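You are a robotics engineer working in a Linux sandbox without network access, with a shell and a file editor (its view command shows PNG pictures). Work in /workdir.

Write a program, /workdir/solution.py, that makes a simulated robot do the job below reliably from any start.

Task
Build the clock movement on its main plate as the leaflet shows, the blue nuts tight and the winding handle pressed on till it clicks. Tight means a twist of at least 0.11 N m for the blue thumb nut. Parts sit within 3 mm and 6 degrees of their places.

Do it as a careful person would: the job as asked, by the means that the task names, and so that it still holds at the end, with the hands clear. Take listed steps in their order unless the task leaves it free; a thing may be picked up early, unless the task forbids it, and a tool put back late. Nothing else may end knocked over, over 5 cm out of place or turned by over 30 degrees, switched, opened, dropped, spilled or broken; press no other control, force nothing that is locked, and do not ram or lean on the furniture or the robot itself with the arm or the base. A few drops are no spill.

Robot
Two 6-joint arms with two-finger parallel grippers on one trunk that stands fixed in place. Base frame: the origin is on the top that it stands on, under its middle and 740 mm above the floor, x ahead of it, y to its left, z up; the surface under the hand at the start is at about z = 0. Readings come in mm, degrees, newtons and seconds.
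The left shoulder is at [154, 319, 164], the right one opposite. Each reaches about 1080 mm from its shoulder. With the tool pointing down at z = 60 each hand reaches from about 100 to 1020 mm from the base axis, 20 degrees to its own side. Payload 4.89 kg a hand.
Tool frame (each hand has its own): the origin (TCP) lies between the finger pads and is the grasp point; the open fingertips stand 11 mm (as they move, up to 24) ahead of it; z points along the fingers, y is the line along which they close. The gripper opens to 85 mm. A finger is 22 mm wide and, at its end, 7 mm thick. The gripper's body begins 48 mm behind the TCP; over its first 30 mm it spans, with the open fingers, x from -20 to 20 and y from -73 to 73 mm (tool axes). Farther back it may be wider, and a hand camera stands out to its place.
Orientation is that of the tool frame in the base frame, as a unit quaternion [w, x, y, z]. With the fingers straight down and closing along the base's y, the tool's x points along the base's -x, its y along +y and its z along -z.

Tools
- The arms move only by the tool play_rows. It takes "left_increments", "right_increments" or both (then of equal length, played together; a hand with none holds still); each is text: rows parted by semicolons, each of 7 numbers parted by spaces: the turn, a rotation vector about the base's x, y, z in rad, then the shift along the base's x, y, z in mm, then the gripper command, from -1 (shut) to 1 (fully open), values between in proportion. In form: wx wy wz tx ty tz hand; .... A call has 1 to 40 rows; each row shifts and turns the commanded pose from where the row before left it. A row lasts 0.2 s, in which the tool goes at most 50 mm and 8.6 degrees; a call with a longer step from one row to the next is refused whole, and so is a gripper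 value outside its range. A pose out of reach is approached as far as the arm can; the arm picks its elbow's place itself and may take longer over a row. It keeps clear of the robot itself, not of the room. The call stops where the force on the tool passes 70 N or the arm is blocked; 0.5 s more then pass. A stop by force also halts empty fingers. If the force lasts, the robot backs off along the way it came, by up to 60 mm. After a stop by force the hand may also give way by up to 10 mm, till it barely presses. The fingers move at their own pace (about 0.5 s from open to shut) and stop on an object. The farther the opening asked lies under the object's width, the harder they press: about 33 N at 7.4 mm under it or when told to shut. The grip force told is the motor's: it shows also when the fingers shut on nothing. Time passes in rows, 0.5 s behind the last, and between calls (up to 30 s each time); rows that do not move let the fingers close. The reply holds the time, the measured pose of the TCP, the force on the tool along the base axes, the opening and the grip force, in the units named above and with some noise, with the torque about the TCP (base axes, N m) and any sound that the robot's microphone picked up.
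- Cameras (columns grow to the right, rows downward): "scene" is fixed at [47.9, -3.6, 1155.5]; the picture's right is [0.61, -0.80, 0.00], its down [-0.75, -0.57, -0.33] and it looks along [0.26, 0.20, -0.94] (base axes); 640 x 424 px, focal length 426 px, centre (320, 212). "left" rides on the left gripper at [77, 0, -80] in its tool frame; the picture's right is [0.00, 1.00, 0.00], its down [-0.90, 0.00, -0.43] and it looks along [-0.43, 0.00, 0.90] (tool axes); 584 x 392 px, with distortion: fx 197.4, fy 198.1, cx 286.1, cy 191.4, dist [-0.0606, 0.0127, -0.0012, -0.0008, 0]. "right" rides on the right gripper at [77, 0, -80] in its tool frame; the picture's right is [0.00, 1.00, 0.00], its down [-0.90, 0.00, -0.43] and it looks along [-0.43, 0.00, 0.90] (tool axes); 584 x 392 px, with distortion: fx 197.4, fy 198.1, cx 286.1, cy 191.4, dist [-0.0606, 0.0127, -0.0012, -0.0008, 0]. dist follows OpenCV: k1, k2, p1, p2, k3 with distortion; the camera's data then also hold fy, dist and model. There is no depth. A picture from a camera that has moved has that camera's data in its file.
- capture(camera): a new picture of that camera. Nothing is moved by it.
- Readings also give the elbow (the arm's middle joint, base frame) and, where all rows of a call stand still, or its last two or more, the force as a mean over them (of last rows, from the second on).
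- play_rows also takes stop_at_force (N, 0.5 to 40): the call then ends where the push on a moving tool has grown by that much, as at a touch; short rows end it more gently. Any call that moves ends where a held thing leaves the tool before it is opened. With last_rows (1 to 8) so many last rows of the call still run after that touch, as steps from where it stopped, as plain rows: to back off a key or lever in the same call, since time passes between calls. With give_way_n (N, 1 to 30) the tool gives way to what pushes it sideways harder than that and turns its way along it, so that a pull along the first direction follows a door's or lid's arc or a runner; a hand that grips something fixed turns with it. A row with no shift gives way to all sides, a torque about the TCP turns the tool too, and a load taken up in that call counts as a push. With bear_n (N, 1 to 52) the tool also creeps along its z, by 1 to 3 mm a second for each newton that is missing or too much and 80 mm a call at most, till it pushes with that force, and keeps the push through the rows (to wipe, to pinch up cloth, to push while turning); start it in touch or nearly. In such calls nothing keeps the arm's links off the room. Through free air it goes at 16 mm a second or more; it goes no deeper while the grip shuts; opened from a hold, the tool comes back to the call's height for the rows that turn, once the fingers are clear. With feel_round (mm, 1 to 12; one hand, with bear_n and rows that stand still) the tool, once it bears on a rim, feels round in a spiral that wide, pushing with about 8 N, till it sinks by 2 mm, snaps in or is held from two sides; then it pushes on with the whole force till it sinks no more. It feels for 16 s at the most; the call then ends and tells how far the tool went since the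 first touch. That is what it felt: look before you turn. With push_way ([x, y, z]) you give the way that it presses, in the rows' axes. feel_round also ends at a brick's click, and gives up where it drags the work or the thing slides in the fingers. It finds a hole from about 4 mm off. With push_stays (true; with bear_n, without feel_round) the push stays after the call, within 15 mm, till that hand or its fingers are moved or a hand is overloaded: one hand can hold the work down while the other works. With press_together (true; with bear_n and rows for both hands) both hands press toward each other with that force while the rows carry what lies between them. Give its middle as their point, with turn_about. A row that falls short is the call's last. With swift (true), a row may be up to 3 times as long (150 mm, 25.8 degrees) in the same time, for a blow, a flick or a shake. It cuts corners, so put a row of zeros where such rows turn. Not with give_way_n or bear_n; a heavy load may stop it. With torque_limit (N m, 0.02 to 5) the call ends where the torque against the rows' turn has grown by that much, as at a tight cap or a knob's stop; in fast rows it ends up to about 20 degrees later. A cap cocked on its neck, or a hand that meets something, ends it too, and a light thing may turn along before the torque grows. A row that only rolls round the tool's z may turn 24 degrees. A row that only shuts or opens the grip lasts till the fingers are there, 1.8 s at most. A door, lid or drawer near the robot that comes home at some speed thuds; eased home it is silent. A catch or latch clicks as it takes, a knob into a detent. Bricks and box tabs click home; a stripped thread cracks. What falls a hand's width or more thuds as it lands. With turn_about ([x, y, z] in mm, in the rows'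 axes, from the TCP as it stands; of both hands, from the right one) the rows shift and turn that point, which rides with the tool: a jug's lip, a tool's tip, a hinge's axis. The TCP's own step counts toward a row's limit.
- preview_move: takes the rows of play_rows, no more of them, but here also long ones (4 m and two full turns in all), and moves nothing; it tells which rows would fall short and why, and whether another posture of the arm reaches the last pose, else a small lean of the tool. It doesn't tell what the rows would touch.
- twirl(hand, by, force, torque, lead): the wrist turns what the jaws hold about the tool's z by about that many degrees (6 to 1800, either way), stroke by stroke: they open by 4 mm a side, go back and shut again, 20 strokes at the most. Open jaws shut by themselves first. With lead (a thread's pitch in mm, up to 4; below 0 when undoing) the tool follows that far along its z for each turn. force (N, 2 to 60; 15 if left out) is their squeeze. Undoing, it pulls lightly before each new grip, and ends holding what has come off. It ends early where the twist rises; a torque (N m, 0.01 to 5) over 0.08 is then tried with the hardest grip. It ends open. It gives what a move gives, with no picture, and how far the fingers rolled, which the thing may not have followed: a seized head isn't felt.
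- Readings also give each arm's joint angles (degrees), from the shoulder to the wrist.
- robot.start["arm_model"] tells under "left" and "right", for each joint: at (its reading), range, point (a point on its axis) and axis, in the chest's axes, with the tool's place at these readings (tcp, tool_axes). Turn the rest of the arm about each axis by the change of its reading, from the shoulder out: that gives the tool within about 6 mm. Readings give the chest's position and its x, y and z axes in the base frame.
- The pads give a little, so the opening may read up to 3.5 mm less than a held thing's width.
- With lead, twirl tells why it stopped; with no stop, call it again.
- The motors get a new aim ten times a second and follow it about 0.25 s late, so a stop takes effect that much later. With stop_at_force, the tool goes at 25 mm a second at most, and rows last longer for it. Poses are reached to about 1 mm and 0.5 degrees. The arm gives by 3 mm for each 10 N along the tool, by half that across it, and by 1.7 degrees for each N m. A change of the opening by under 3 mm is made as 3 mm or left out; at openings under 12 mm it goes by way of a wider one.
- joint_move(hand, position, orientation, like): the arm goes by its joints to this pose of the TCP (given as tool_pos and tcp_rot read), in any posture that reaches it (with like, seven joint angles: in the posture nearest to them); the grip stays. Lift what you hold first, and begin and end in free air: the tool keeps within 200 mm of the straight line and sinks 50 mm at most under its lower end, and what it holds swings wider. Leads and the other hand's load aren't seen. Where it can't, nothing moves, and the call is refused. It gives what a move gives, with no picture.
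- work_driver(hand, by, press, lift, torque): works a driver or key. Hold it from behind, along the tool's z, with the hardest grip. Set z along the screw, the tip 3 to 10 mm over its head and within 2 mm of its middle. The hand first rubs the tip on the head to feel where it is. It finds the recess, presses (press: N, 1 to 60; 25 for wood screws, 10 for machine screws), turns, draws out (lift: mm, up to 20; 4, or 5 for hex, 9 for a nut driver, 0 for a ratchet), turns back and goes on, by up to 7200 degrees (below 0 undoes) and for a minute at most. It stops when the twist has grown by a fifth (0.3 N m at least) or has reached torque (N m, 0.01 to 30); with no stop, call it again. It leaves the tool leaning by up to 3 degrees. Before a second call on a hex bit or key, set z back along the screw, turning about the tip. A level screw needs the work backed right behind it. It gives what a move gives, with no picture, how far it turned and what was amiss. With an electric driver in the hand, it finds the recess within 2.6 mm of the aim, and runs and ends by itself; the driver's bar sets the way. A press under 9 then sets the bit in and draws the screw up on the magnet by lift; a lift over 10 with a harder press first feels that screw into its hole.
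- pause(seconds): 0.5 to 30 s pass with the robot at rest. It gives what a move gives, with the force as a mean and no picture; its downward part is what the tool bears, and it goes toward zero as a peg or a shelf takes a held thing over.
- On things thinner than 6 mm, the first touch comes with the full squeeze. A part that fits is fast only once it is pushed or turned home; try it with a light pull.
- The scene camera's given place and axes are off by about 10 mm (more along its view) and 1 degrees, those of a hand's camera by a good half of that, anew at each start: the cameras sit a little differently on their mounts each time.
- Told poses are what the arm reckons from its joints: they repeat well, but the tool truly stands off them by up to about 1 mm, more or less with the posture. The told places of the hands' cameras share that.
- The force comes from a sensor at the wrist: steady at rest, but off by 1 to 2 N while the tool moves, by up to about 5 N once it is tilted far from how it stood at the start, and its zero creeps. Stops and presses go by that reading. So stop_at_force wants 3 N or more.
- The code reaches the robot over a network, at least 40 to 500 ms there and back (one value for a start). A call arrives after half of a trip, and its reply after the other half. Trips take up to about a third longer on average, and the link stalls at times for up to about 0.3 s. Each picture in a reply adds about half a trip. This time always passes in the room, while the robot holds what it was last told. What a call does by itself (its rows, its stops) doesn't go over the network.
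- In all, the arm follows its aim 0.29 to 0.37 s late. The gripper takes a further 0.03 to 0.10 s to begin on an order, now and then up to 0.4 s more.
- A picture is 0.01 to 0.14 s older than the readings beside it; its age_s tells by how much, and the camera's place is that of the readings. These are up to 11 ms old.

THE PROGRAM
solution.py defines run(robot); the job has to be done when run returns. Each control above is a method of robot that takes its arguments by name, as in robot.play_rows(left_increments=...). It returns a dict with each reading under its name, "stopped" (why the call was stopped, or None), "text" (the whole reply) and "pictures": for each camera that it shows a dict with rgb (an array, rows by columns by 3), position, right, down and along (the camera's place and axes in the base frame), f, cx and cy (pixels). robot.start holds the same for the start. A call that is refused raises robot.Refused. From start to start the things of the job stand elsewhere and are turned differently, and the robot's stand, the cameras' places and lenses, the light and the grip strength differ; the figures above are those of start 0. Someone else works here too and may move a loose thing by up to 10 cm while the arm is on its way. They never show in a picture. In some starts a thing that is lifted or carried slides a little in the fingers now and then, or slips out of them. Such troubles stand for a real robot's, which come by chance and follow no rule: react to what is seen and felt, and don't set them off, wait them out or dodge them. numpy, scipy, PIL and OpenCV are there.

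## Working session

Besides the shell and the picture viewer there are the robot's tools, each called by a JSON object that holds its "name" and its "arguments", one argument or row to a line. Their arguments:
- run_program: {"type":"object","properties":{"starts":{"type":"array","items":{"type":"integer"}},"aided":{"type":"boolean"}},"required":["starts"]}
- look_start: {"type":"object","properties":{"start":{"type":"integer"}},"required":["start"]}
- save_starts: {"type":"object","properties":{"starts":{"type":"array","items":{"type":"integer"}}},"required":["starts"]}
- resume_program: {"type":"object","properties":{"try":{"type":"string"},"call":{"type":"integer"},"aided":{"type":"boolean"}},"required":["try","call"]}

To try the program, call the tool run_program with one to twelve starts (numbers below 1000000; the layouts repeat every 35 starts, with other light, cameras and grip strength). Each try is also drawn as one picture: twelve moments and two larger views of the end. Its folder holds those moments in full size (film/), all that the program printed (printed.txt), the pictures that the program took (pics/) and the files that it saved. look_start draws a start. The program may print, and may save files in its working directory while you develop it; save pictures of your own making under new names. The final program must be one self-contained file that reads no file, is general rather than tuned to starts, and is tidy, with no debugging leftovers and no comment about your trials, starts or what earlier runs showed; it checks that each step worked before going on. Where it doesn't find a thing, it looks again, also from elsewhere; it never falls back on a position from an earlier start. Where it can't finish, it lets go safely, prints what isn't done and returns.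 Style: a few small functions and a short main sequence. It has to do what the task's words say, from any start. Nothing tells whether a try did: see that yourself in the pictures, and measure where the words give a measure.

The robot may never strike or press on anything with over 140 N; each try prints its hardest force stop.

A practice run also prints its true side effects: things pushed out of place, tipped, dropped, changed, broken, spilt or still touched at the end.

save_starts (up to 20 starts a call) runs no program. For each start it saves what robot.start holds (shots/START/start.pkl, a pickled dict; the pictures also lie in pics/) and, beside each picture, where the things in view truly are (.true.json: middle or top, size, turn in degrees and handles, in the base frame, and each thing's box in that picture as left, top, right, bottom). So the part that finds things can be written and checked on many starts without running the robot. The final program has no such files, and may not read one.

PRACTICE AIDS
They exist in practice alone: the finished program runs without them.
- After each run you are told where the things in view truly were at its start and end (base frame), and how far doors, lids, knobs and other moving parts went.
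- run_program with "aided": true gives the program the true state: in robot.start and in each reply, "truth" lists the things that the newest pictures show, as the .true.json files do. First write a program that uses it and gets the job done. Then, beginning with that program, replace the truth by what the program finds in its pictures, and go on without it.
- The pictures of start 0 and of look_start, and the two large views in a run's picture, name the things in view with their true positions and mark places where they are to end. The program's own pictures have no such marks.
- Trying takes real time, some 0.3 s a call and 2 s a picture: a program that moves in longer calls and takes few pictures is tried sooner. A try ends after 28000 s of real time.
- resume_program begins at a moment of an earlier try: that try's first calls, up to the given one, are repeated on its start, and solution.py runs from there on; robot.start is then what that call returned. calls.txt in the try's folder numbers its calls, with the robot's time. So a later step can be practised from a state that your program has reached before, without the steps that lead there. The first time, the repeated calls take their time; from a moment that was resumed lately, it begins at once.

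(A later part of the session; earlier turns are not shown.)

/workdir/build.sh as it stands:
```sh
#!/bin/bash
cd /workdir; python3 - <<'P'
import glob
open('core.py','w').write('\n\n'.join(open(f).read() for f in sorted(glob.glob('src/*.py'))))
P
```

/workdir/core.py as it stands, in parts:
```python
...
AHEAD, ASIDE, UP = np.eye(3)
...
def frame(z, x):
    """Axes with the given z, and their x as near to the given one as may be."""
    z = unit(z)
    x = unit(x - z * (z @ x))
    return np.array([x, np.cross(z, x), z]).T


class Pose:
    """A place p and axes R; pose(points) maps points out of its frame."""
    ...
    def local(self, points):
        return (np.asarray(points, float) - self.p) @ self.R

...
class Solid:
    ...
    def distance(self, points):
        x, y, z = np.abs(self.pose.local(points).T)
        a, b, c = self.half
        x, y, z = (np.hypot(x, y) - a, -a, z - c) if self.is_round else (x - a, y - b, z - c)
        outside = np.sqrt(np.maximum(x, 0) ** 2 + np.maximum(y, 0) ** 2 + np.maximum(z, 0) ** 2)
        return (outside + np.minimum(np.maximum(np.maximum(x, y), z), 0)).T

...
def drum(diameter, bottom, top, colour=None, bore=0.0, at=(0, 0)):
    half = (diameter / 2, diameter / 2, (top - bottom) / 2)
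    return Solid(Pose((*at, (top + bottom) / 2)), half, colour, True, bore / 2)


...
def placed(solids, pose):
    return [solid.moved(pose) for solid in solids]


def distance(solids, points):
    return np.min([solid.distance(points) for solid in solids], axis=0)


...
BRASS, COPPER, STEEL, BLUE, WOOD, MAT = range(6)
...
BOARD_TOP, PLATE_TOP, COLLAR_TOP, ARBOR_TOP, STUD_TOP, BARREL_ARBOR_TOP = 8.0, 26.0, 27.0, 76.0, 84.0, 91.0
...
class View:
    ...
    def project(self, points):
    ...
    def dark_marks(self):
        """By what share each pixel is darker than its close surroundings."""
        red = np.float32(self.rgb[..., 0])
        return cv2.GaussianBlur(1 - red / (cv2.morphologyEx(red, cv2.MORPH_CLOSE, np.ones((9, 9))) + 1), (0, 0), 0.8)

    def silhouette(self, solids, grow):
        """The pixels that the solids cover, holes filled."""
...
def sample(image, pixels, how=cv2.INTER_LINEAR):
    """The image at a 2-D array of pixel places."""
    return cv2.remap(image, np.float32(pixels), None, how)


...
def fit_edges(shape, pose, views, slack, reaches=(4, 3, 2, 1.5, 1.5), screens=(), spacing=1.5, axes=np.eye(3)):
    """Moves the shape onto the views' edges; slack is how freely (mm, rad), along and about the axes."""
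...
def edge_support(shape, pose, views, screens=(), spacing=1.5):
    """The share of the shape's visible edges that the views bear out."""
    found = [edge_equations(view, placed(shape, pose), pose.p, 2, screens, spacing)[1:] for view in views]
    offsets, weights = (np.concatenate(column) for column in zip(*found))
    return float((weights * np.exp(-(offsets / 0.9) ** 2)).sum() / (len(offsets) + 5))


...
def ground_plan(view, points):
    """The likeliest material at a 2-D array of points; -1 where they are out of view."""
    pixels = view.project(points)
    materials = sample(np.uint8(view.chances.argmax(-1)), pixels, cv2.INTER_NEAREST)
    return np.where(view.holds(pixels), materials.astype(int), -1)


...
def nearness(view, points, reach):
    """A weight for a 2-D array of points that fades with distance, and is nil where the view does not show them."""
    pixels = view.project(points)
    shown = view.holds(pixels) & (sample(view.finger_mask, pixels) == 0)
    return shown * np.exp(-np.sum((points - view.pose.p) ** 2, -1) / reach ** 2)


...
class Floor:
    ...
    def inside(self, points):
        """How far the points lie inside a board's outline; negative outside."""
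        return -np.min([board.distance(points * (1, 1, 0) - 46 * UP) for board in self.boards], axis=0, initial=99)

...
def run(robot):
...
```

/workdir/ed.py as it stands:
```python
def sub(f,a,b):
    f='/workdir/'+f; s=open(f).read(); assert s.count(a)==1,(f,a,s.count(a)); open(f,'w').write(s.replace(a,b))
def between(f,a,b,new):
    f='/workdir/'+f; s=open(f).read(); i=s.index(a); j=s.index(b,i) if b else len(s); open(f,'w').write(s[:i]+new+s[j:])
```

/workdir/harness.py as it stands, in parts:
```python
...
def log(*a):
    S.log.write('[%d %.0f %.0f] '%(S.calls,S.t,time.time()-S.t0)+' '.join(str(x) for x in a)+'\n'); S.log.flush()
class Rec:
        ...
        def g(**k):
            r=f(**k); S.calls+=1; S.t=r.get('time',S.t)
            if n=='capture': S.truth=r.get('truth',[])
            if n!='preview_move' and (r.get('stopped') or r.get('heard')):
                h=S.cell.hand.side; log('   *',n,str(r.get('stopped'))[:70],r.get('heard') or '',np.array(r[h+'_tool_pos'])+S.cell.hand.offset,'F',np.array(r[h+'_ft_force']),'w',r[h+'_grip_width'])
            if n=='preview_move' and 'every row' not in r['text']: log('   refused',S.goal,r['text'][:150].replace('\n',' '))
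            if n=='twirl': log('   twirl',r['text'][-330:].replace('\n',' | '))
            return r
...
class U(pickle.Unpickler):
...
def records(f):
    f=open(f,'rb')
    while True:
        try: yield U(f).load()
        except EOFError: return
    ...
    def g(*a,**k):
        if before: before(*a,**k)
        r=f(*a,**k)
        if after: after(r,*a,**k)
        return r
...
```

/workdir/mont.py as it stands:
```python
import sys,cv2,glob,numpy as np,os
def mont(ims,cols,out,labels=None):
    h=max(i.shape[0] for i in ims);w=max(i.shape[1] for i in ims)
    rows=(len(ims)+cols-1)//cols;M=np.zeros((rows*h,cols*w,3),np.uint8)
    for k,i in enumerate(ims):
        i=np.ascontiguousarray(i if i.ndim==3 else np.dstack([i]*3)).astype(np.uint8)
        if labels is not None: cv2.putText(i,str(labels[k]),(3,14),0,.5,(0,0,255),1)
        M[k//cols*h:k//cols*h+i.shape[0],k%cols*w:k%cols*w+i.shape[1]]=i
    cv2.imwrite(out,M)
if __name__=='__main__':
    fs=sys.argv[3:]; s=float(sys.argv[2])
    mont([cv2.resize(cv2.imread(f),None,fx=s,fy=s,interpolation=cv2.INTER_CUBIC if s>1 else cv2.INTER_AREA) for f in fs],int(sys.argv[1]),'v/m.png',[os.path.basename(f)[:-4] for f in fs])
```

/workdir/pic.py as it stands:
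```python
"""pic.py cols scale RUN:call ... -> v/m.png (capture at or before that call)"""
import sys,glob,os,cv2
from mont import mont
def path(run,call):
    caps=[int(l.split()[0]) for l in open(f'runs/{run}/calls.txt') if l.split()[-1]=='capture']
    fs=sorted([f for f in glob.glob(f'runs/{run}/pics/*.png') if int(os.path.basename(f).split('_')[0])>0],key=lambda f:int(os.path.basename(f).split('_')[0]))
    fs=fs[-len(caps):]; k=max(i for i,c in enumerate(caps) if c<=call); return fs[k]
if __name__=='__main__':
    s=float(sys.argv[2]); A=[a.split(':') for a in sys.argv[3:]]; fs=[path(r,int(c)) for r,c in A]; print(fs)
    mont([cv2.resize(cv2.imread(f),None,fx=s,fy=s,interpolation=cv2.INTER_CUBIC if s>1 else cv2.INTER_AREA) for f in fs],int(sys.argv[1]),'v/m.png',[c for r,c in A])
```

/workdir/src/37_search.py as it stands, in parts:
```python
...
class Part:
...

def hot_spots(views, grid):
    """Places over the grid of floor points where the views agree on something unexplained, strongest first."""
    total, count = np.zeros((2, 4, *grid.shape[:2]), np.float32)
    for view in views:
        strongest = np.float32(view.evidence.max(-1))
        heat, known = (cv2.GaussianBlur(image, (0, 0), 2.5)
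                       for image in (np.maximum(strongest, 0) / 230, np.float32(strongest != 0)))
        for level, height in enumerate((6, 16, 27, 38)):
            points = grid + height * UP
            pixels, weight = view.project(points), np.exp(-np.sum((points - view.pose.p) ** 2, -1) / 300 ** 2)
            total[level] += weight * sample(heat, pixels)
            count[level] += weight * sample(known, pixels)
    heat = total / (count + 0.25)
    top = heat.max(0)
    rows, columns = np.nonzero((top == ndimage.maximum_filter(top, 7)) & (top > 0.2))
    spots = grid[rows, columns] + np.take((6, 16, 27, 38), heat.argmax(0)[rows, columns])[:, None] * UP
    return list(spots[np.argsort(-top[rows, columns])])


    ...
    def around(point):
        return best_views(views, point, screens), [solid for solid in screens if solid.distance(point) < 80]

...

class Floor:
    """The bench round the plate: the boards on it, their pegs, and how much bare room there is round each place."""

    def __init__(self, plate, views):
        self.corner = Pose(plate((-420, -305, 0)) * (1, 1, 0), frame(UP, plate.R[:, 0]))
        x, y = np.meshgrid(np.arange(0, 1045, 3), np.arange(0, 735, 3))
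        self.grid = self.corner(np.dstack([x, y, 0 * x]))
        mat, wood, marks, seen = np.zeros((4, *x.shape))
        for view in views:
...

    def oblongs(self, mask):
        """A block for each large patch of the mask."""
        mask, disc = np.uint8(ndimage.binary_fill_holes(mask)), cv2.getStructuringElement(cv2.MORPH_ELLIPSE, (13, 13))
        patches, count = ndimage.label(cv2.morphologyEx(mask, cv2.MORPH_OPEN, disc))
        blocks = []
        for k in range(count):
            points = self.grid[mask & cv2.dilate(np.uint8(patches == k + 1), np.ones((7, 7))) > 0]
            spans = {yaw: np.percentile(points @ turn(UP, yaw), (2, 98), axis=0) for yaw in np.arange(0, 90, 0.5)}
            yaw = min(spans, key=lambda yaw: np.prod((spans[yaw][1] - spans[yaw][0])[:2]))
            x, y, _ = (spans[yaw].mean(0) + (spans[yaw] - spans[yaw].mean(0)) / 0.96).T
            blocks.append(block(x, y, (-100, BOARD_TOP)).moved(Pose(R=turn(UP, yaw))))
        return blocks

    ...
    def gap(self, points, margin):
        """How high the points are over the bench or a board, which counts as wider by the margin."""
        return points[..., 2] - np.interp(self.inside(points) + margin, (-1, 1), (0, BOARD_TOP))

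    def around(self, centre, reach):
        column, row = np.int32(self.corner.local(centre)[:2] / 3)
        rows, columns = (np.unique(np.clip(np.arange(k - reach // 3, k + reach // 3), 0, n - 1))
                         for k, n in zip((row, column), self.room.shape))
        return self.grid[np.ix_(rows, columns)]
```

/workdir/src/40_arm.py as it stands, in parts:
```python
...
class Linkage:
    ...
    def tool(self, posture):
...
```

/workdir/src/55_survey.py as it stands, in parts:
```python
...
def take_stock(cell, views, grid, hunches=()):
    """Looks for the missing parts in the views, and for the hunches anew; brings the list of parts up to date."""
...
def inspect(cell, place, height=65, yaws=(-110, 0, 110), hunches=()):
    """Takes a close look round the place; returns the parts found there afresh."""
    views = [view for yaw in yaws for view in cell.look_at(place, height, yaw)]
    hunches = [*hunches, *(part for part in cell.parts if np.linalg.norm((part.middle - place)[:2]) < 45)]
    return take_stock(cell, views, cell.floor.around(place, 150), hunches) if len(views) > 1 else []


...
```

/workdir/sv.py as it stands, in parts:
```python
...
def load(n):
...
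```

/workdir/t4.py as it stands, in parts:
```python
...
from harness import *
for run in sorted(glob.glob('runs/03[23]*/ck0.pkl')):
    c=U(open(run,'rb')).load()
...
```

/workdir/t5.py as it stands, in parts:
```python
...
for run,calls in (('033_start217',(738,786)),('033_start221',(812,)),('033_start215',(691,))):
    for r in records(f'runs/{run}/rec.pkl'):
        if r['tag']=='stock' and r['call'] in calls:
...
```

View /workdir/v/m.png

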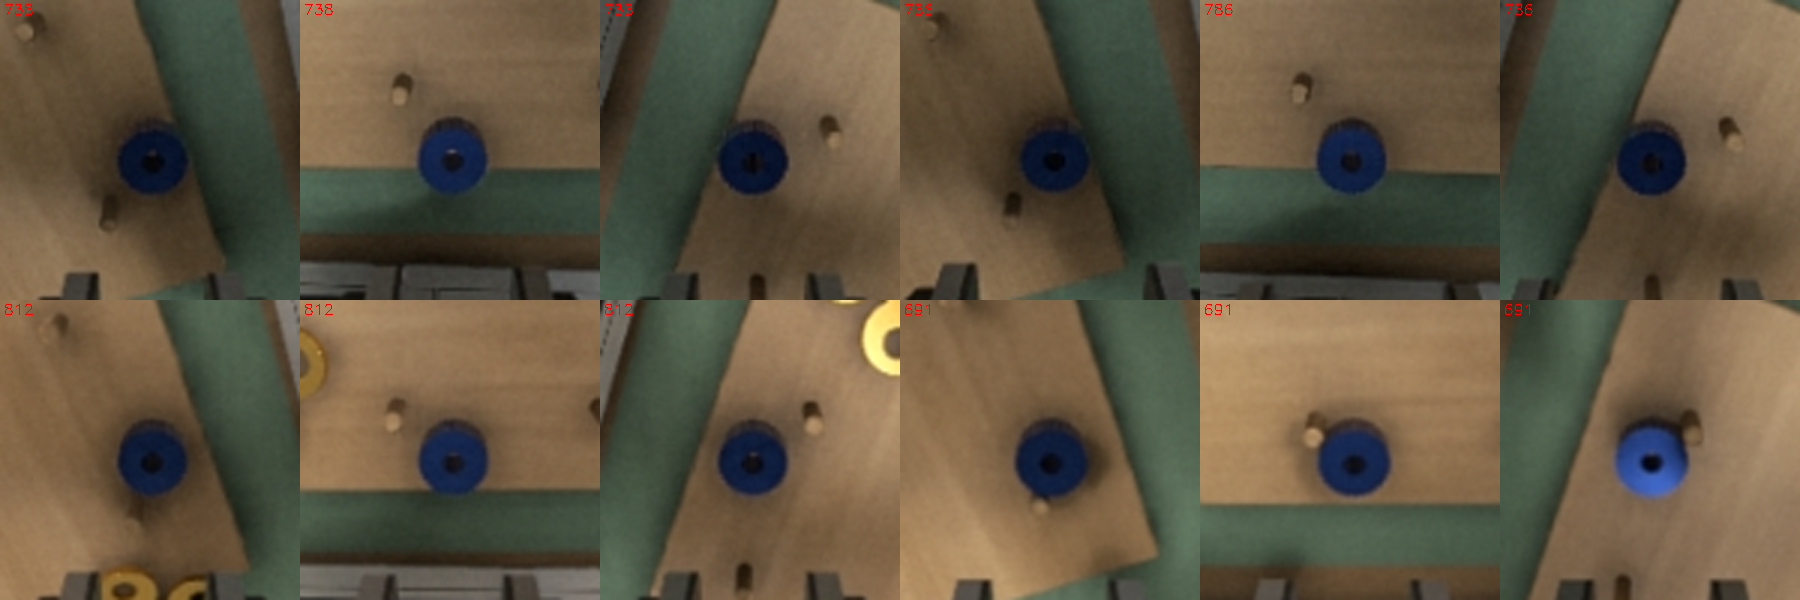

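```bash
cd /workdir && cat > t6.py <<'P'
import sys,glob,pickle,numpy as np
from harness import *
from mont import mont
from multiprocessing import Pool
PEG=[drum(5,8,19,WOOD)]
def spot(floor,views,place,screens):
    x,y=np.meshgrid(*[np.arange(-45,46,1.5)]*2); grid=np.dstack([x,y,0*x])+place*(1,1,0)
    marks=seen=0
    for view in views:
        px=view.project(grid+13*UP)
        w=nearness(view,grid+13*UP,200)*(sample(np.uint8(view.silhouette(screens,1)),px)==0)
        marks=marks+w*np.sqrt(sample(view.dark_marks(),px)); seen=seen+w
    marks=marks/(seen+0.25)
    out=[]
    top=(marks==ndimage.maximum_filter(marks,7))&(marks>0.17)&(floor.inside(grid)>10)
    for p,m in zip(grid[top],marks[top]):
        pose=fit_edges(PEG,Pose(p),views,(2,2,1e-3,1e-5,1e-5,1e-5),(2,1.5),screens)
        out.append((pose.p,m,edge_support(PEG,pose,views,screens)))
    return out
def job(run):
    c=U(open(run+'/ck0.pkl','rb')).load(); res=[]
    for r in records(run+'/rec.pkl'):
        if r['tag']=='stock' and r['found'] and len(r['views'])==3:
            k,p=r['found'][0]
            if c.floor.inside(p(k.middle))<-20: continue
            screens=[s for k,p in r['found']+r['parts'] for s in placed(k.shape,p)]
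            for q,m,s in spot(c.floor,r['views'],p(k.middle),screens):
                old=min(np.linalg.norm((g.pose.p-q)[:2]) for g in c.floor.pegs)
                v=r['views'][1]; x,y=np.int32(v.project(q+14*UP)); im=cv2.copyMakeBorder(v.rgb[...,::-1],20,20,20,20,0)[max(y,0):max(y,0)+40,max(x,0):max(x,0)+40]
                res.append((run[-3:],r['call'],c.plate.local(q)[:2],m,s,old,distance(screens,q+14*UP),im))
    return res
if __name__=='__main__':
    R=sum(Pool(2).map(job,sorted(glob.glob('runs/03[23]*'))),[])
    pickle.dump(R,open('v/pegs.pkl','wb')); print(len(R))
    R.sort(key=lambda r:-r[4])
    print(np.histogram([r[4] for r in R if r[5]<5],np.arange(0,.9,.1))[0],np.histogram([r[4] for r in R if r[5]>=5],np.arange(0,.9,.1))[0])
    N=[r for r in R if r[5]>=5 and r[7].shape==(40,40,3)][:180]
    mont([cv2.resize(r[7],(100,100),interpolation=cv2.INTER_CUBIC) for r in N],18,'v/m.png',['%.0f %.0f'%(100*r[4],100*r[3]) for r in N])
P
export OMP_NUM_THREADS=1 OPENBLAS_NUM_THREADS=1; time python3 t6.py
```

```text
2274
[ 3  8 35 43 41 23  4  0] [1075  697  273   42   15   14    1    0]
real	0m21.489s
user	0m38.299s
sys	0m1.180s
```

View /workdir/v/m.png

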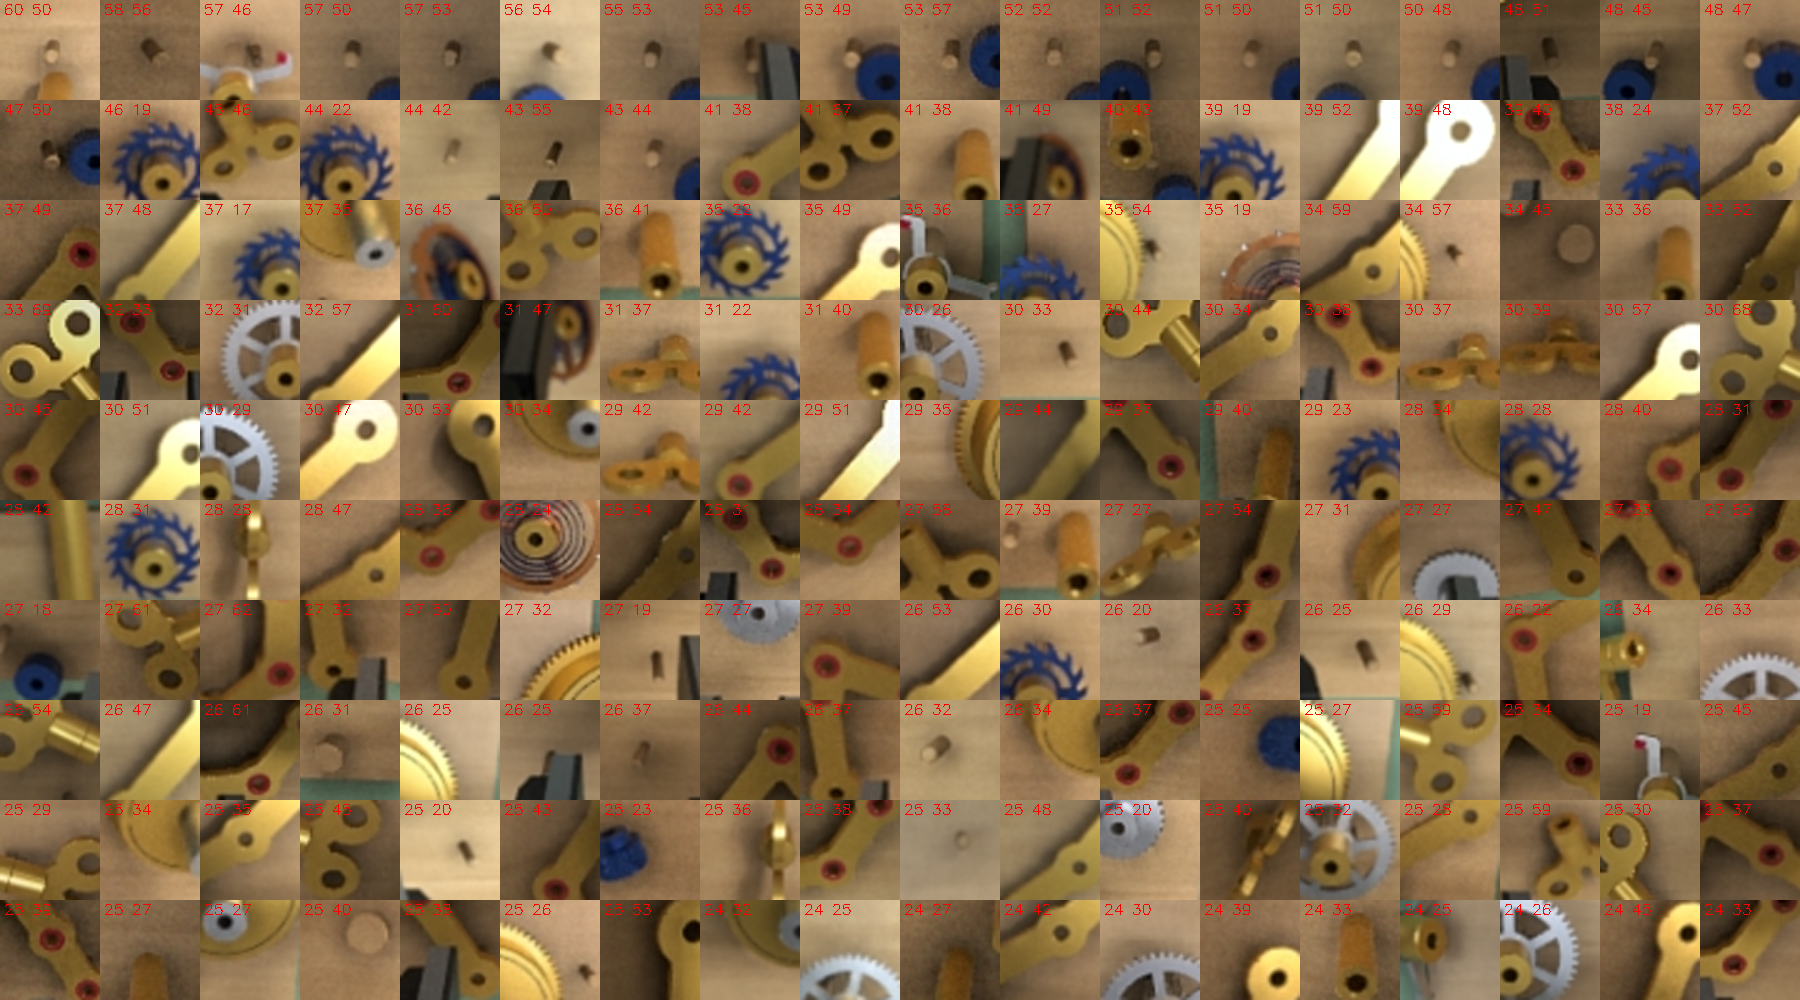

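```bash
cd /workdir && sed -n '826,850p' runs/033_start217/calls.txt; python3 pic.py 2 1.3 033_start217:819 033_start217:823 033_start217:836 033_start217:848
```

```text
826 2138.1 s preview_move
827 2147.2 s play_rows
828 2148.7 s play_rows
829 2149.2 s capture
830 2151.9 s play_rows
831 2153.6 s play_rows
832 2155.3 s play_rows
833 2157.0 s play_rows
834 2158.8 s play_rows
835 2162.9 s play_rows
836 2164.4 s play_rows
837 2166.1 s play_rows
838 2167.7 s play_rows
839 2171.0 s play_rows
840 2172.2 s preview_move
841 2176.6 s play_rows
842 2177.1 s capture
843 2177.8 s preview_move
844 2182.1 s play_rows
845 2182.6 s capture
846 2183.3 s preview_move
847 2188.6 s play_rows
848 2189.0 s capture
849 2193.8 s preview_move
850 2194.2 s preview_move
['runs/033_start217/pics/880_left.png', 'runs/033_start217/pics/886_left.png', 'runs/033_start217/pics/892_left.png', 'runs/033_start217/pics/911_left.png']
```

View /workdir/v/m.png

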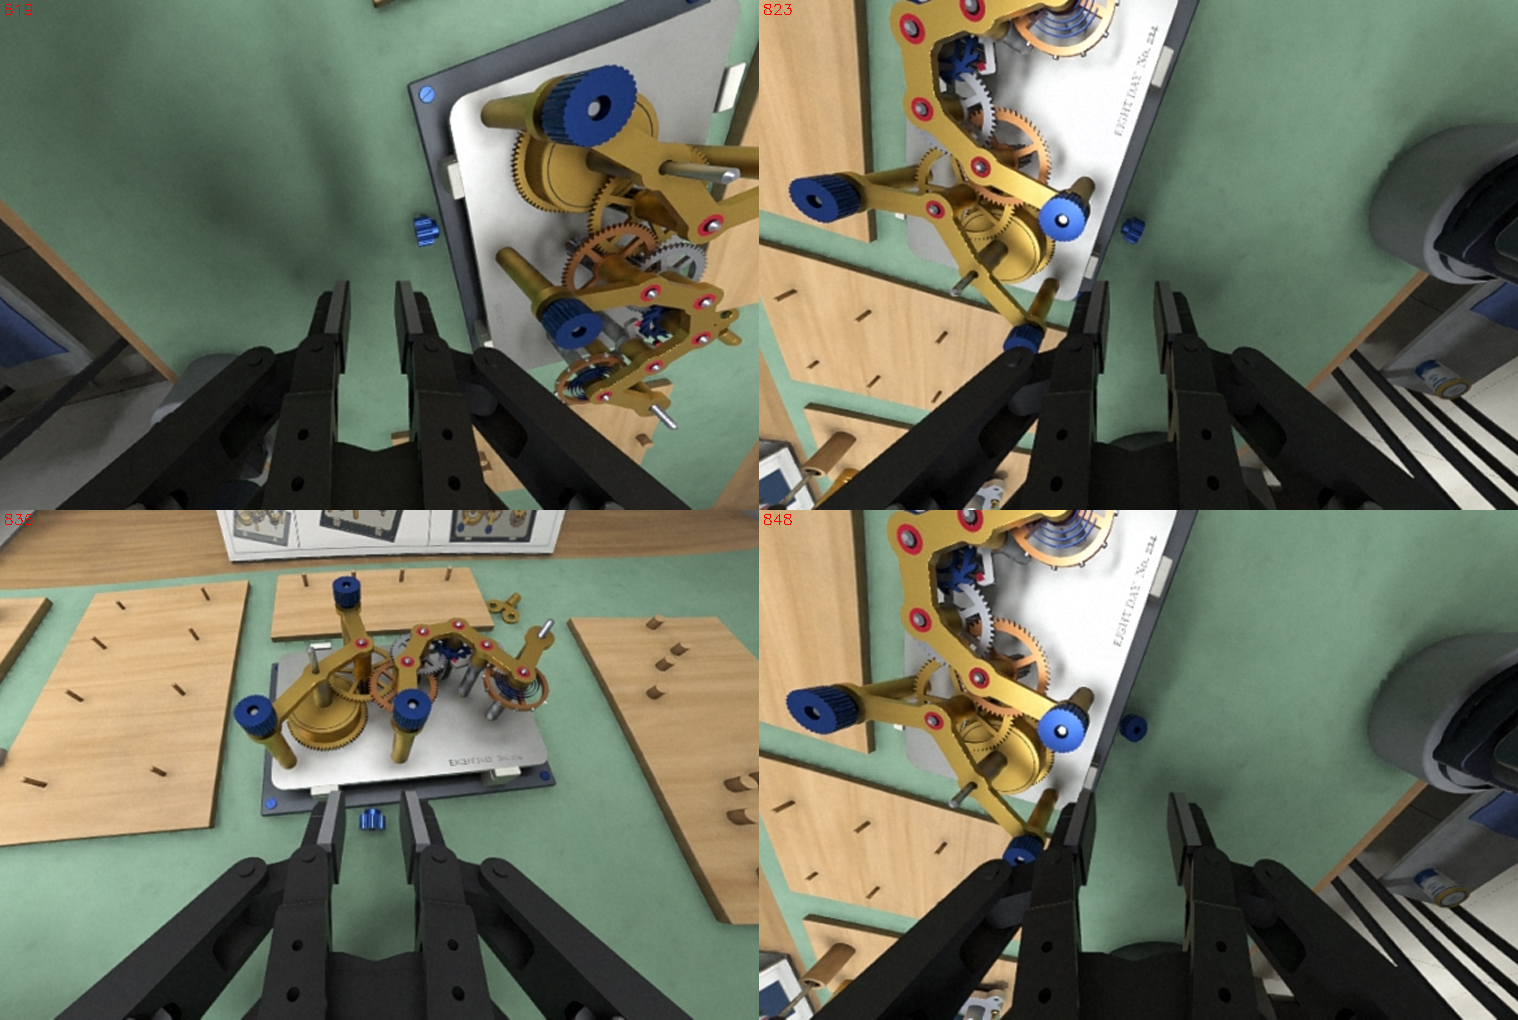

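```bash
cd /workdir && cat > t7.py <<'P'
import re,glob
for f in sorted(glob.glob('runs/0[23][0-9]*/log.txt')):
    if int(f[5:8])<27: continue
    L=[re.sub(r' +',' ',l.strip()).replace('[ ','[') for l in open(f)]
    step=''
    for i,l in enumerate(L):
        if '=== step' in l: step=l.split()[-1]
        if ' plan ' in l and 'relay' in l and step in('nut',):
            m=re.search(r'stock \d \[\'nut \[(.*?)\] t(\d+)',L[i-1])
            nxt=[x for x in L[i+1:i+8] if re.search('PRINT|put down',x)]
            print(f[5:-8],l.split()[0],m and m[2],re.sub(r'.*relay (t\d+) \[.*?\]',r'\1',l),'=>',nxt and nxt[0].split('] ',1)[1][:50])
P
python3 t7.py
```

```text
028_start13 [652 0 t0 c3.9 w17.5/27.5 s10/10 tip [-0. -6. 2.8] => put down nut [95.5 -122.9 7. ] t0 su0.00
028_start13 [795 59 t0 c5.7 w17.5/27.5 s19/40 tip [-4.4 0.9 7.8] => put down nut [96. -123.1 8.2] t1 su0.00
028_start17 [591 0 t0 c6.3 w17.5/27.5 s10/10 tip [-7.5 0. 2.8] => put down nut [103.2 -170.9 5.8] t0 su0.00
028_start17 [726 87 t0 c6.8 w17.5/27.5 s37/50 tip [-1.5 -0. 9.3] => put down nut [103.2 -170.8 7.3] t0 su0.00
028_start19 [654 0 t0 c2.4 w17.5/27.5 s10/10 tip [-1.1 -1.1 2.8] => put down nut [50.4 -203.4 6.9] t1 su0.00
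028_start19 [762 87 t90 c12.5 w17.5/27.5 s3/0 tip [-3. -0. 8.8] => put down nut [49.9 -175.7 10.4] t90 su0.00
028_start19 [825 90 t0 c8.7 w17.5/27.5 s60/30 tip [4.5 0.1 6.3] => put down nut [68.2 -262.4 10.7] t0 su0.00
028_start25 [839 0 t0 c3.8 w17.5/27.5 s10/10 tip [6. 0. 2.8] => put down nut [445.9 -713.8 7.3] t1 su0.00
028_start34 [568 0 t0 c5.2 w17.5/23.0 s10/10 tip [-6. 0. 2.8] => put down nut [100.2 -172.7 6.9] t0 su0.00
028_start34 [715 91 t90 c12.5 w17.5/27.5 s9/10 tip [1.5 0.3 13.8] => put down nut [406.7 -279. 14.6] t90 su0.00
028_start34 [749 86 t0 c6.6 w17.5/27.5 s56/30 tip [-2.9 -0.6 6.3] => put down nut [463.4 -421.5 6.3] t1 su0.00
028_start9 [836 94 t90 c12.9 w17.5/27.5 s4/0 tip [2.9 0.6 8.8] => put down nut [65.7 191.3 7.2] t90 su0.00
028_start9 [866 89 t0 c6.3 w17.5/27.5 s59/30 tip [-1.5 -0.3 6.3] => put down nut [239.2 254.7 14.2] t0 su0.00
028_start9 [933 94 t90 c12.6 w17.5/27.5 s6/10 tip [3. 0.1 9.3] => put down nut [375.4 -181.3 17.4] t90 su0.00
028_start9 [964 88 t0 c6.6 w17.5/27.5 s58/30 tip [-1.5 -0.1 6.3] => put down nut [390.8 -33.6 15.1] t0 su0.00
031_start18 [711 17 t0 c3.4 w17.5/27.5 s7/10 tip [-1.5 -0.2 5.3] => put down nut [445.4 -92.3 7. ] t0 su0.00
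031_start31 [861 0 t0 c2.4 w17.5/27.5 s20/20 tip [-6. 0. 4.8] => PRINT Trying again: the nut is no longer where it 
031_start31 [877 0 t0 c2.3 w17.5/27.5 s20/20 tip [-6. 0. 4.8] => PRINT Trying again: the nut is no longer where it 
031_start31 [893 0 t0 c2.4 w17.5/27.5 s20/20 tip [-6. 0. 4.8] => PRINT Trying again: the nut is no longer where it 
031_start31 [909 0 t0 c2.3 w17.5/27.5 s20/20 tip [-6. 0. 4.8] => PRINT Trying again: the nut is no longer where it 
031_start31 [925 0 t0 c2.3 w17.5/27.5 s20/20 tip [-6. 0. 4.8] => PRINT shove nut [88.8 -18.3 6.8] t0 su0.58
032_start211 [704 8 t0 c4.4 w17.5/27.5 s8/0 tip [7.5 0.5 2.8] => put down nut [433.1 304.7 15. ] t0 su0.00
032_start231 [790 89 t0 c6.3 w17.5/27.5 s59/30 tip [-0.5 -1.4 6.3] => put down nut [179.6 178.9 6.1] t0 su0.00
032_start239 [750 0 t0 c2.2 w17.5/27.5 s20/20 tip [-5.8 1.6 4.8] => put down nut [100.2 -142. 6.4] t0 su0.00
032_start240 [703 None t0 c4.2 w17.5/27.5 s20/20 tip [-4.2 -4.2 4.8] => put down nut [44.6 -158.3 6.6] t0 su0.00
032_start240 [842 91 t0 c8.4 w17.5/27.5 s51/40 tip [-0.1 1.5 7.8] => PRINT Trying again: the hand was stopped: stopped 
032_start240 [884 85 t0 c9.2 w17.5/27.5 s45/40 tip [-1.5 -0.2 7.8] => PRINT Trying again: the way was cut short: stopped
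032_start240 [918 51 t0 c3.0 w17.5/27.5 s21/30 tip [-0.7 4.4 6.3] => put down nut [60.3 -173.8 4.9] t0 su0.00
032_start243 [903 88 t90 c20.2 w17.5/27.5 s19/10 tip [0. 0. 13.8] => PRINT Trying again: the lift was cut short: stoppe
032_start243 [939 None t0 c14.5 w17.5/23.0 s26/50 tip [2.8 -1.2 11.8] => PRINT Trying again: the lift was cut short: stoppe
032_start243 [975 None t90 c16.9 w17.5/27.5 s18/10 tip [1.4 -0.6 8.3] => put down nut [113.3 150.2 8.4] t90 su0.00
032_start243 [1001 91 t0 c8.5 w17.5/27.5 s51/40 tip [-1.4 0.6 7.8] => put down nut [120.5 255.3 6.6] t0 su0.00
033_start212 [823 90 t90 c15.4 w17.5/27.5 s10/10 tip [-2.8 1. 9.3] => put down nut [112.1 -144.9 8.7] t90 su0.00
033_start212 [857 90 t0 c7.3 w17.5/27.5 s60/30 tip [2.5 1.6 6.3] => put down nut [78.9 -244.8 6.6] t0 su0.00
033_start214 [811 0 t0 c2.9 w17.5/27.5 s10/10 tip [0.4 -1.4 2.8] => put down nut [272.8 -93.1 15.1] t0 su0.00
033_start214 [880 0 t0 c4.6 w17.5/27.5 s10/10 tip [5.2 3. 2.8] => put down nut [158.6 -132.2 6.2] t0 su0.00
033_start215 [793 91 t90 c14.4 w17.5/27.5 s11/10 tip [-0.3 3. 7.8] => put down nut [141.5 41. 9.5] t90 su0.00
033_start215 [824 90 t0 c5.8 w17.5/27.5 s60/30 tip [0.2 -1.5 6.3] => put down nut [145.5 172.9 6.9] t0 su0.00
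033_start216 [789 93 t90 c15.2 w17.5/27.5 s7/10 tip [3. -0.5 9.3] => put down nut [409.7 201.4 17.4] t90 su0.00
033_start216 [819 90 t0 c7.9 w17.5/27.5 s60/30 tip [-1.5 0.2 6.3] => put down nut [443.1 24.3 15.1] t0 su0.00
033_start217 [667 0 t0 c3.8 w17.5/27.5 s10/10 tip [6. 0. 2.8] => put down nut [452.1 304.6 15.2] t0 su0.00
033_start217 [825 91 t0 c11.1 w17.5/27.5 s51/40 tip [1.5 0. 7.8] => PRINT Trying again: the grip on the nut missed.
033_start217 [850 31 t0 c4.1 w17.5/27.5 s8/30 tip [-7.5 -0.3 6.3] => put down nut [134.5 -43.5 6.9] t0 su0.00
```

```bash
cd /workdir && cat > t8.py <<'P'
import re,glob,numpy as np
n=0
for f in sorted(glob.glob('runs/0[23][0-9]*/log.txt')):
    if int(f[5:8])<24: continue
    L=[re.sub(r' +',' ',l.strip()).replace('[ ','[') for l in open(f)]
    step='';plate=None;took=None
    vec=lambda s:np.array([float(x) for x in s.split()])
    for i,l in enumerate(L):
        if '=== step' in l: step=' '.join(l.split()[-2:])
        m=re.search(r'survey \[(.*?)\]',l)
        if m: plate=vec(m[1])
        m=re.search(r'took .*? \[(.*?)\] t(\d+)',l)
        if m: took=vec(m[1]);t=m[2];n+=1;t0=float(l.split()[1])
        m=re.search(r'row (\d+) .*left the tool.*?\[(.*?)\]',l)
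        if m and plate is not None:
            p=vec(m[2]); print(f[5:-8],step,'t',t,'row',m[1],'dt %.0f'%(float(l.split()[1])-t0),'moved',np.round(p-took),'rel plate',np.round(p-plate))
print(n)
P
python3 t8.py
```

```text
024_start25 10 pillar t 0 row 2 dt 71 moved [ 133. -266.    9.] rel plate [218. -35.  39.]
024_start25 10 pillar t 90 row 20 dt 7 moved [ 14.  67. 164.] rel plate [ 167. -318.  170.]
024_start25 train bridge t 0 row 4 dt 2 moved [-20.  41.  45.] rel plate [-139. -250.   65.]
024_start25 13 nut t 0 row 8 dt 5 moved [ 19. 142. 163.] rel plate [ 172. -242.  170.]
025_start25 5 pillar t 0 row 5 dt 1 moved [-0.  0. 60.] rel plate [ 156. -380.   78.]
025_start62 18 centre t 0 row 10 dt 4 moved [  82. -117.   54.] rel plate [-142.  -72.   76.]
025_start63 4 pillar t 0 row 10 dt 5 moved [  22. -193.   64.] rel plate [ 184. -361.   82.]
028_start25 3 fourth t 0 row 7 dt 4 moved [ -43. -114.  123.] rel plate [ 62.  65. 152.]
028_start25 10 pillar t 0 row 2 dt 58 moved [ 130. -266.    9.] rel plate [218. -36.  39.]
028_start25 18 handle t 0 row 5 dt 1 moved [ 0. -0. 48.] rel plate [137. 249.  74.]
031_start10 3 fourth t 0 row 6 dt 4 moved [ 10. -93.  65.] rel plate [124. 246.  86.]
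031_start10 18 handle t 102 row 8 dt 5 moved [14. 50. 42.] rel plate [149. 140.  55.]
031_start10 18 handle t 0 row 4 dt 2 moved [-0. -0. 47.] rel plate [  76. -279.   73.]
031_start30 0 barrel t 0 row 5 dt 3 moved [ 12. -77.  71.] rel plate [-11. 168. 100.]
031_start30 5 fork t 0 row 4 dt 3 moved [ -4. -51.  70.] rel plate [219. 289.  91.]
031_start31 train bridge t 0 row 8 dt 3 moved [ 12. 178.  97.] rel plate [-21. -69. 117.]
032_start211 18 handle t 0 row 4 dt 1 moved [-0.  0. 49.] rel plate [  80. -217.   74.]
032_start239 2 third t 0 row 4 dt 1 moved [ 0.  0. 58.] rel plate [-189. -112.   78.]
032_start240 0 barrel t 0 row 7 dt 4 moved [ 13. -95. 118.] rel plate [-10. 150. 148.]
032_start240 barrel bridge t 0 row 8 dt 4 moved [-8. 88. 40.] rel plate [ 108. -164.   61.]
032_start240 16 nut t 91 row 3 dt 9 moved [  65. -148.   36.] rel plate [  49. -271.   45.]
032_start240 16 nut t 85 row 1 dt 2 moved [17.  7. 43.] rel plate [  66. -309.   59.]
032_start243 6 balance t 0 row 5 dt 4 moved [ 33. -42. 122.] rel plate [-35. -38. 149.]
032_start243 9 pillar t 74 row 5 dt 4 moved [24. 53. 61.] rel plate [119.   9.  72.]
032_start243 15 nut t 0 row 9 dt 4 moved [-166.   30.  114.] rel plate [ 53. -29. 121.]
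032_start243 16 nut t 88 row 4 dt 2 moved [-7. -3. 47.] rel plate [161. -82.  64.]
032_start243 16 nut t 60 row 4 dt 1 moved [10.  9. 47.] rel plate [154. -91.  64.]
033_start214 3 fourth t 0 row 8 dt 4 moved [  68. -100.  130.] rel plate [-67.  98. 151.]
033_start215 10 pillar t 89 row 3 dt 14 moved [-376.  146.   29.] rel plate [-150.  279.   36.]
033_start216 9 pillar t 0 row 4 dt 2 moved [-0. -0. 60.] rel plate [90. 28. 82.]
033_start216 10 pillar t 0 row 4 dt 1 moved [-0.  0. 60.] rel plate [ 79. 231.  90.]
033_start221 0 barrel t 0 row 4 dt 2 moved [-1. -0. 58.] rel plate [-219.  103.   79.]
033_start221 3 fourth t 0 row 7 dt 4 moved [ -32. -113.  114.] rel plate [ 69.  73. 143.]
033_start221 18 handle t 102 row 7 dt 4 moved [-31.  89.  57.] rel plate [ 129. -292.   63.]
033_start222 8 pillar t 0 row 5 dt 1 moved [ 0.  1. 60.] rel plate [ 78. 112.  82.]
840
```

```bash
cd /workdir && cat ed.py && cat > e1.py <<'P'
from ed import *
f='src/37_search.py'
between(f,'class Floor:','    def oblongs(','''def peg_marks(views, grid, screens=()):
    """How strongly the views show a small dark thing on each point of the grid, and the points where that peaks."""
    marks, seen = 0, 0.05
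    for view in views:
        points = grid + 14 * UP
        pixels = view.project(points)
        weight = nearness(view, points, 200) * (sample(np.uint8(view.silhouette(screens, 1)), pixels) == 0)
        marks, seen = marks + weight * np.sqrt(sample(view.dark_marks(), pixels)), seen + weight
    marks = marks / seen
    return marks, grid[(marks == ndimage.maximum_filter(marks, 5 if screens else 9)) & (marks > 0.3)]


class Floor:
    """The bench round the plate: the boards on it, their pegs, and how much bare room there is round each place."""

    def __init__(self, plate, views):
        self.corner = Pose(plate((-420, -305, 0)) * (1, 1, 0), frame(UP, plate.R[:, 0]))
        x, y = np.meshgrid(np.arange(0, 1045, 3), np.arange(0, 735, 3))
        self.grid = self.corner(np.dstack([x, y, 0 * x]))
        mat, wood, seen = np.zeros((3, *x.shape))
        for view in views:
            plan, weight = ground_plan(view, self.grid + 4 * UP), nearness(view, self.grid + 4 * UP, 200)
            mat, wood, seen = mat + weight * (plan == MAT), wood + weight * (plan == WOOD), seen + weight
        on_mat = (x < 870) & (y < 527) & (np.abs(plate.local(self.grid)[..., :2]) > (115, 74)).any(-1)
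        self.boards = self.oblongs(on_mat & (wood > mat))
        marks, peaks = peg_marks(views, self.grid)
        self.pegs = [drum(6, 0, 19, at=peak[:2]) for peak in peaks if self.inside(peak) > 12]
        bare = on_mat & (mat + wood > 0.6 * seen + 0.01) & (marks < 0.27) & (np.abs(self.inside(self.grid)) > 3)
        self.room = 3 * ndimage.distance_transform_edt(np.pad(bare, 1))[1:-1, 1:-1]

    def note_pegs(self, views, place, screens):
        """Notes the pegs that close views show round the place, where they stand too near a part to show from afar."""
        shape = [drum(5, BOARD_TOP, 19, WOOD)]
        for peak in peg_marks(views, self.around(place, 45), screens)[1]:
            pose = fit_edges(shape, Pose(peak), views, (2, 2, 1e-3, 1e-5, 1e-5, 1e-5), (3, 2, 1.5), screens)
            if self.inside(pose.p) > 12 and edge_support(shape, pose, views, screens) > 0.43:
                others = [peg for peg in self.pegs if peg.distance(pose.p) > 4]
                self.pegs = others + [drum(5.5, 0, 19, at=pose.p[:2])]

''')
f='src/55_survey.py'
sub(f,'''    return take_stock(cell, views, cell.floor.around(place, 150), hunches) if len(views) > 1 else []
''','''    if len(views) < 2:
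        return []
    found = take_stock(cell, views, cell.floor.around(place, 150), hunches)
    cell.floor.note_pegs(views, place, [solid for part in cell.parts for solid in part.solids])
    return found
''')
P
python3 e1.py && ./build.sh && cat > t6.py <<'P'
import sys,glob,pickle,numpy as np,time
from harness import *
from mont import mont
from multiprocessing import Pool
def job(run):
    c=U(open(run+'/ck0.pkl','rb')).load(); res=[]; T=0;n=0
    for r in records(run+'/rec.pkl'):
        if r['tag']=='stock' and r['found'] and len(r['views'])>=2:
            k,p=r['found'][0]
            screens=[s for k,p in r['found']+r['parts'] for s in placed(k.shape,p)]
            old=list(c.floor.pegs); t=time.process_time()
            c.floor.note_pegs(r['views'],p(k.middle),screens); T+=time.process_time()-t; n+=1
            for g in c.floor.pegs:
                q=g.pose.p*(1,1,0); d=min(np.linalg.norm(g.pose.p-o.pose.p) for o in old)
                if d>4:
                    v=r['views'][1]; x,y=np.int32(v.project(q+14*UP)); im=cv2.copyMakeBorder(v.rgb[...,::-1],20,20,20,20,0)[max(y,0):max(y,0)+40,max(x,0):max(x,0)+40]
                    res.append((run[-3:],r['call'],im))
    print(run,T/n)
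    return res
if __name__=='__main__':
    R=sum(Pool(2).map(job,sorted(glob.glob('runs/03[23]*'))),[])
    N=[r for r in R if r[2].shape==(40,40,3)][:90]
    mont([cv2.resize(r[2],(100,100),interpolation=cv2.INTER_CUBIC) for r in N],15,'v/m.png',['%s %d'%r[:2] for r in N])
P
export OMP_NUM_THREADS=1 OPENBLAS_NUM_THREADS=1; time python3 t6.py | tail -3
```

```text
def sub(f,a,b):
    f='/workdir/'+f; s=open(f).read(); assert s.count(a)==1,(f,a,s.count(a)); open(f,'w').write(s.replace(a,b))
def between(f,a,b,new):
    f='/workdir/'+f; s=open(f).read(); i=s.index(a); j=s.index(b,i) if b else len(s); open(f,'w').write(s[:i]+new+s[j:])
runs/033_start215 0.1867338968888889
runs/033_start221 0.19575878193939386
runs/033_start222 0.20232682476000008
real	0m33.738s
user	1m4.395s
sys	0m0.944s
```

View /workdir/v/m.png

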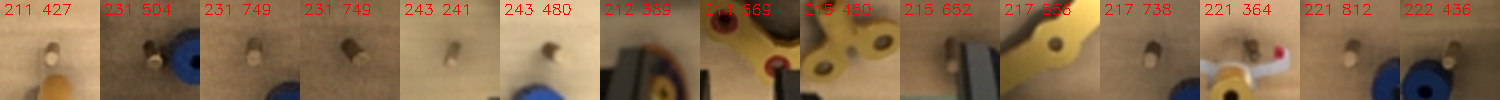

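```bash
cd /workdir && cat > e1.py <<'P'
from ed import *
f='src/37_search.py'
between(f,'def peg_marks(','class Floor:','''def peg_marks(views, grid, screens=()):
    """How strongly the views show a small dark thing on each point of the grid."""
    marks, seen, points = 0, 0.05, grid + 14 * UP
    for view in views:
        pixels = view.project(points)
        weight = nearness(view, points, 200) * (sample(np.uint8(view.silhouette(screens, 1)), pixels) == 0)
        marks, seen = marks + weight * np.sqrt(sample(view.dark_marks(), pixels)), seen + weight
    return marks / seen


''')
sub(f,'''        marks, peaks = peg_marks(views, self.grid)
        self.pegs = [drum(6, 0, 19, at=peak[:2]) for peak in peaks if self.inside(peak) > 12]
''','''        marks = peg_marks(views, self.grid)
        self.pegs = [drum(6, 0, 19, at=peg[:2]) for peg in self.grid[peaks(marks, 9, 0.3)] if self.inside(peg) > 12]
''')
between(f,'    def note_pegs(','    def oblongs(','''    def note_pegs(self, views, place, screens):
        """Notes the pegs that close views show round the place; from afar, a part beside them can hide them."""
        shape, grid = [drum(5, BOARD_TOP, 19, WOOD)], self.around(place, 45)
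        for peg in grid[peaks(peg_marks(views, grid, screens), 5, 0.38)]:
            pose = fit_edges(shape, Pose(peg), views, (2, 2, 1e-3, 1e-5, 1e-5, 1e-5), (3, 2, 1.5), screens)
            is_apart = self.inside(pose.p) > 12 and gap(pose((0, 0, 12))[None], screens) > 2
            if is_apart and edge_support(shape, pose, views, screens) > 0.43:
                self.pegs = [peg for peg in self.pegs if peg.distance(pose.p) > 4] + [drum(5.5, 0, 19, at=pose.p[:2])]

''')
sub(f,'''def hot_spots(''','''def peaks(image, size, least):
    return np.nonzero((image == ndimage.maximum_filter(image, size)) & (image > least))


def hot_spots(''')
sub(f,"np.nonzero((top == ndimage.maximum_filter(top, 7)) & (top > 0.2))","peaks(top, 7, 0.2)")
P
python3 e1.py && ./build.sh; export OMP_NUM_THREADS=1 OPENBLAS_NUM_THREADS=1; time python3 t6.py | tail -1
```

```text
runs/033_start217 0.1284989215000002
real	0m24.615s
user	0m46.575s
sys	0m0.950s
```

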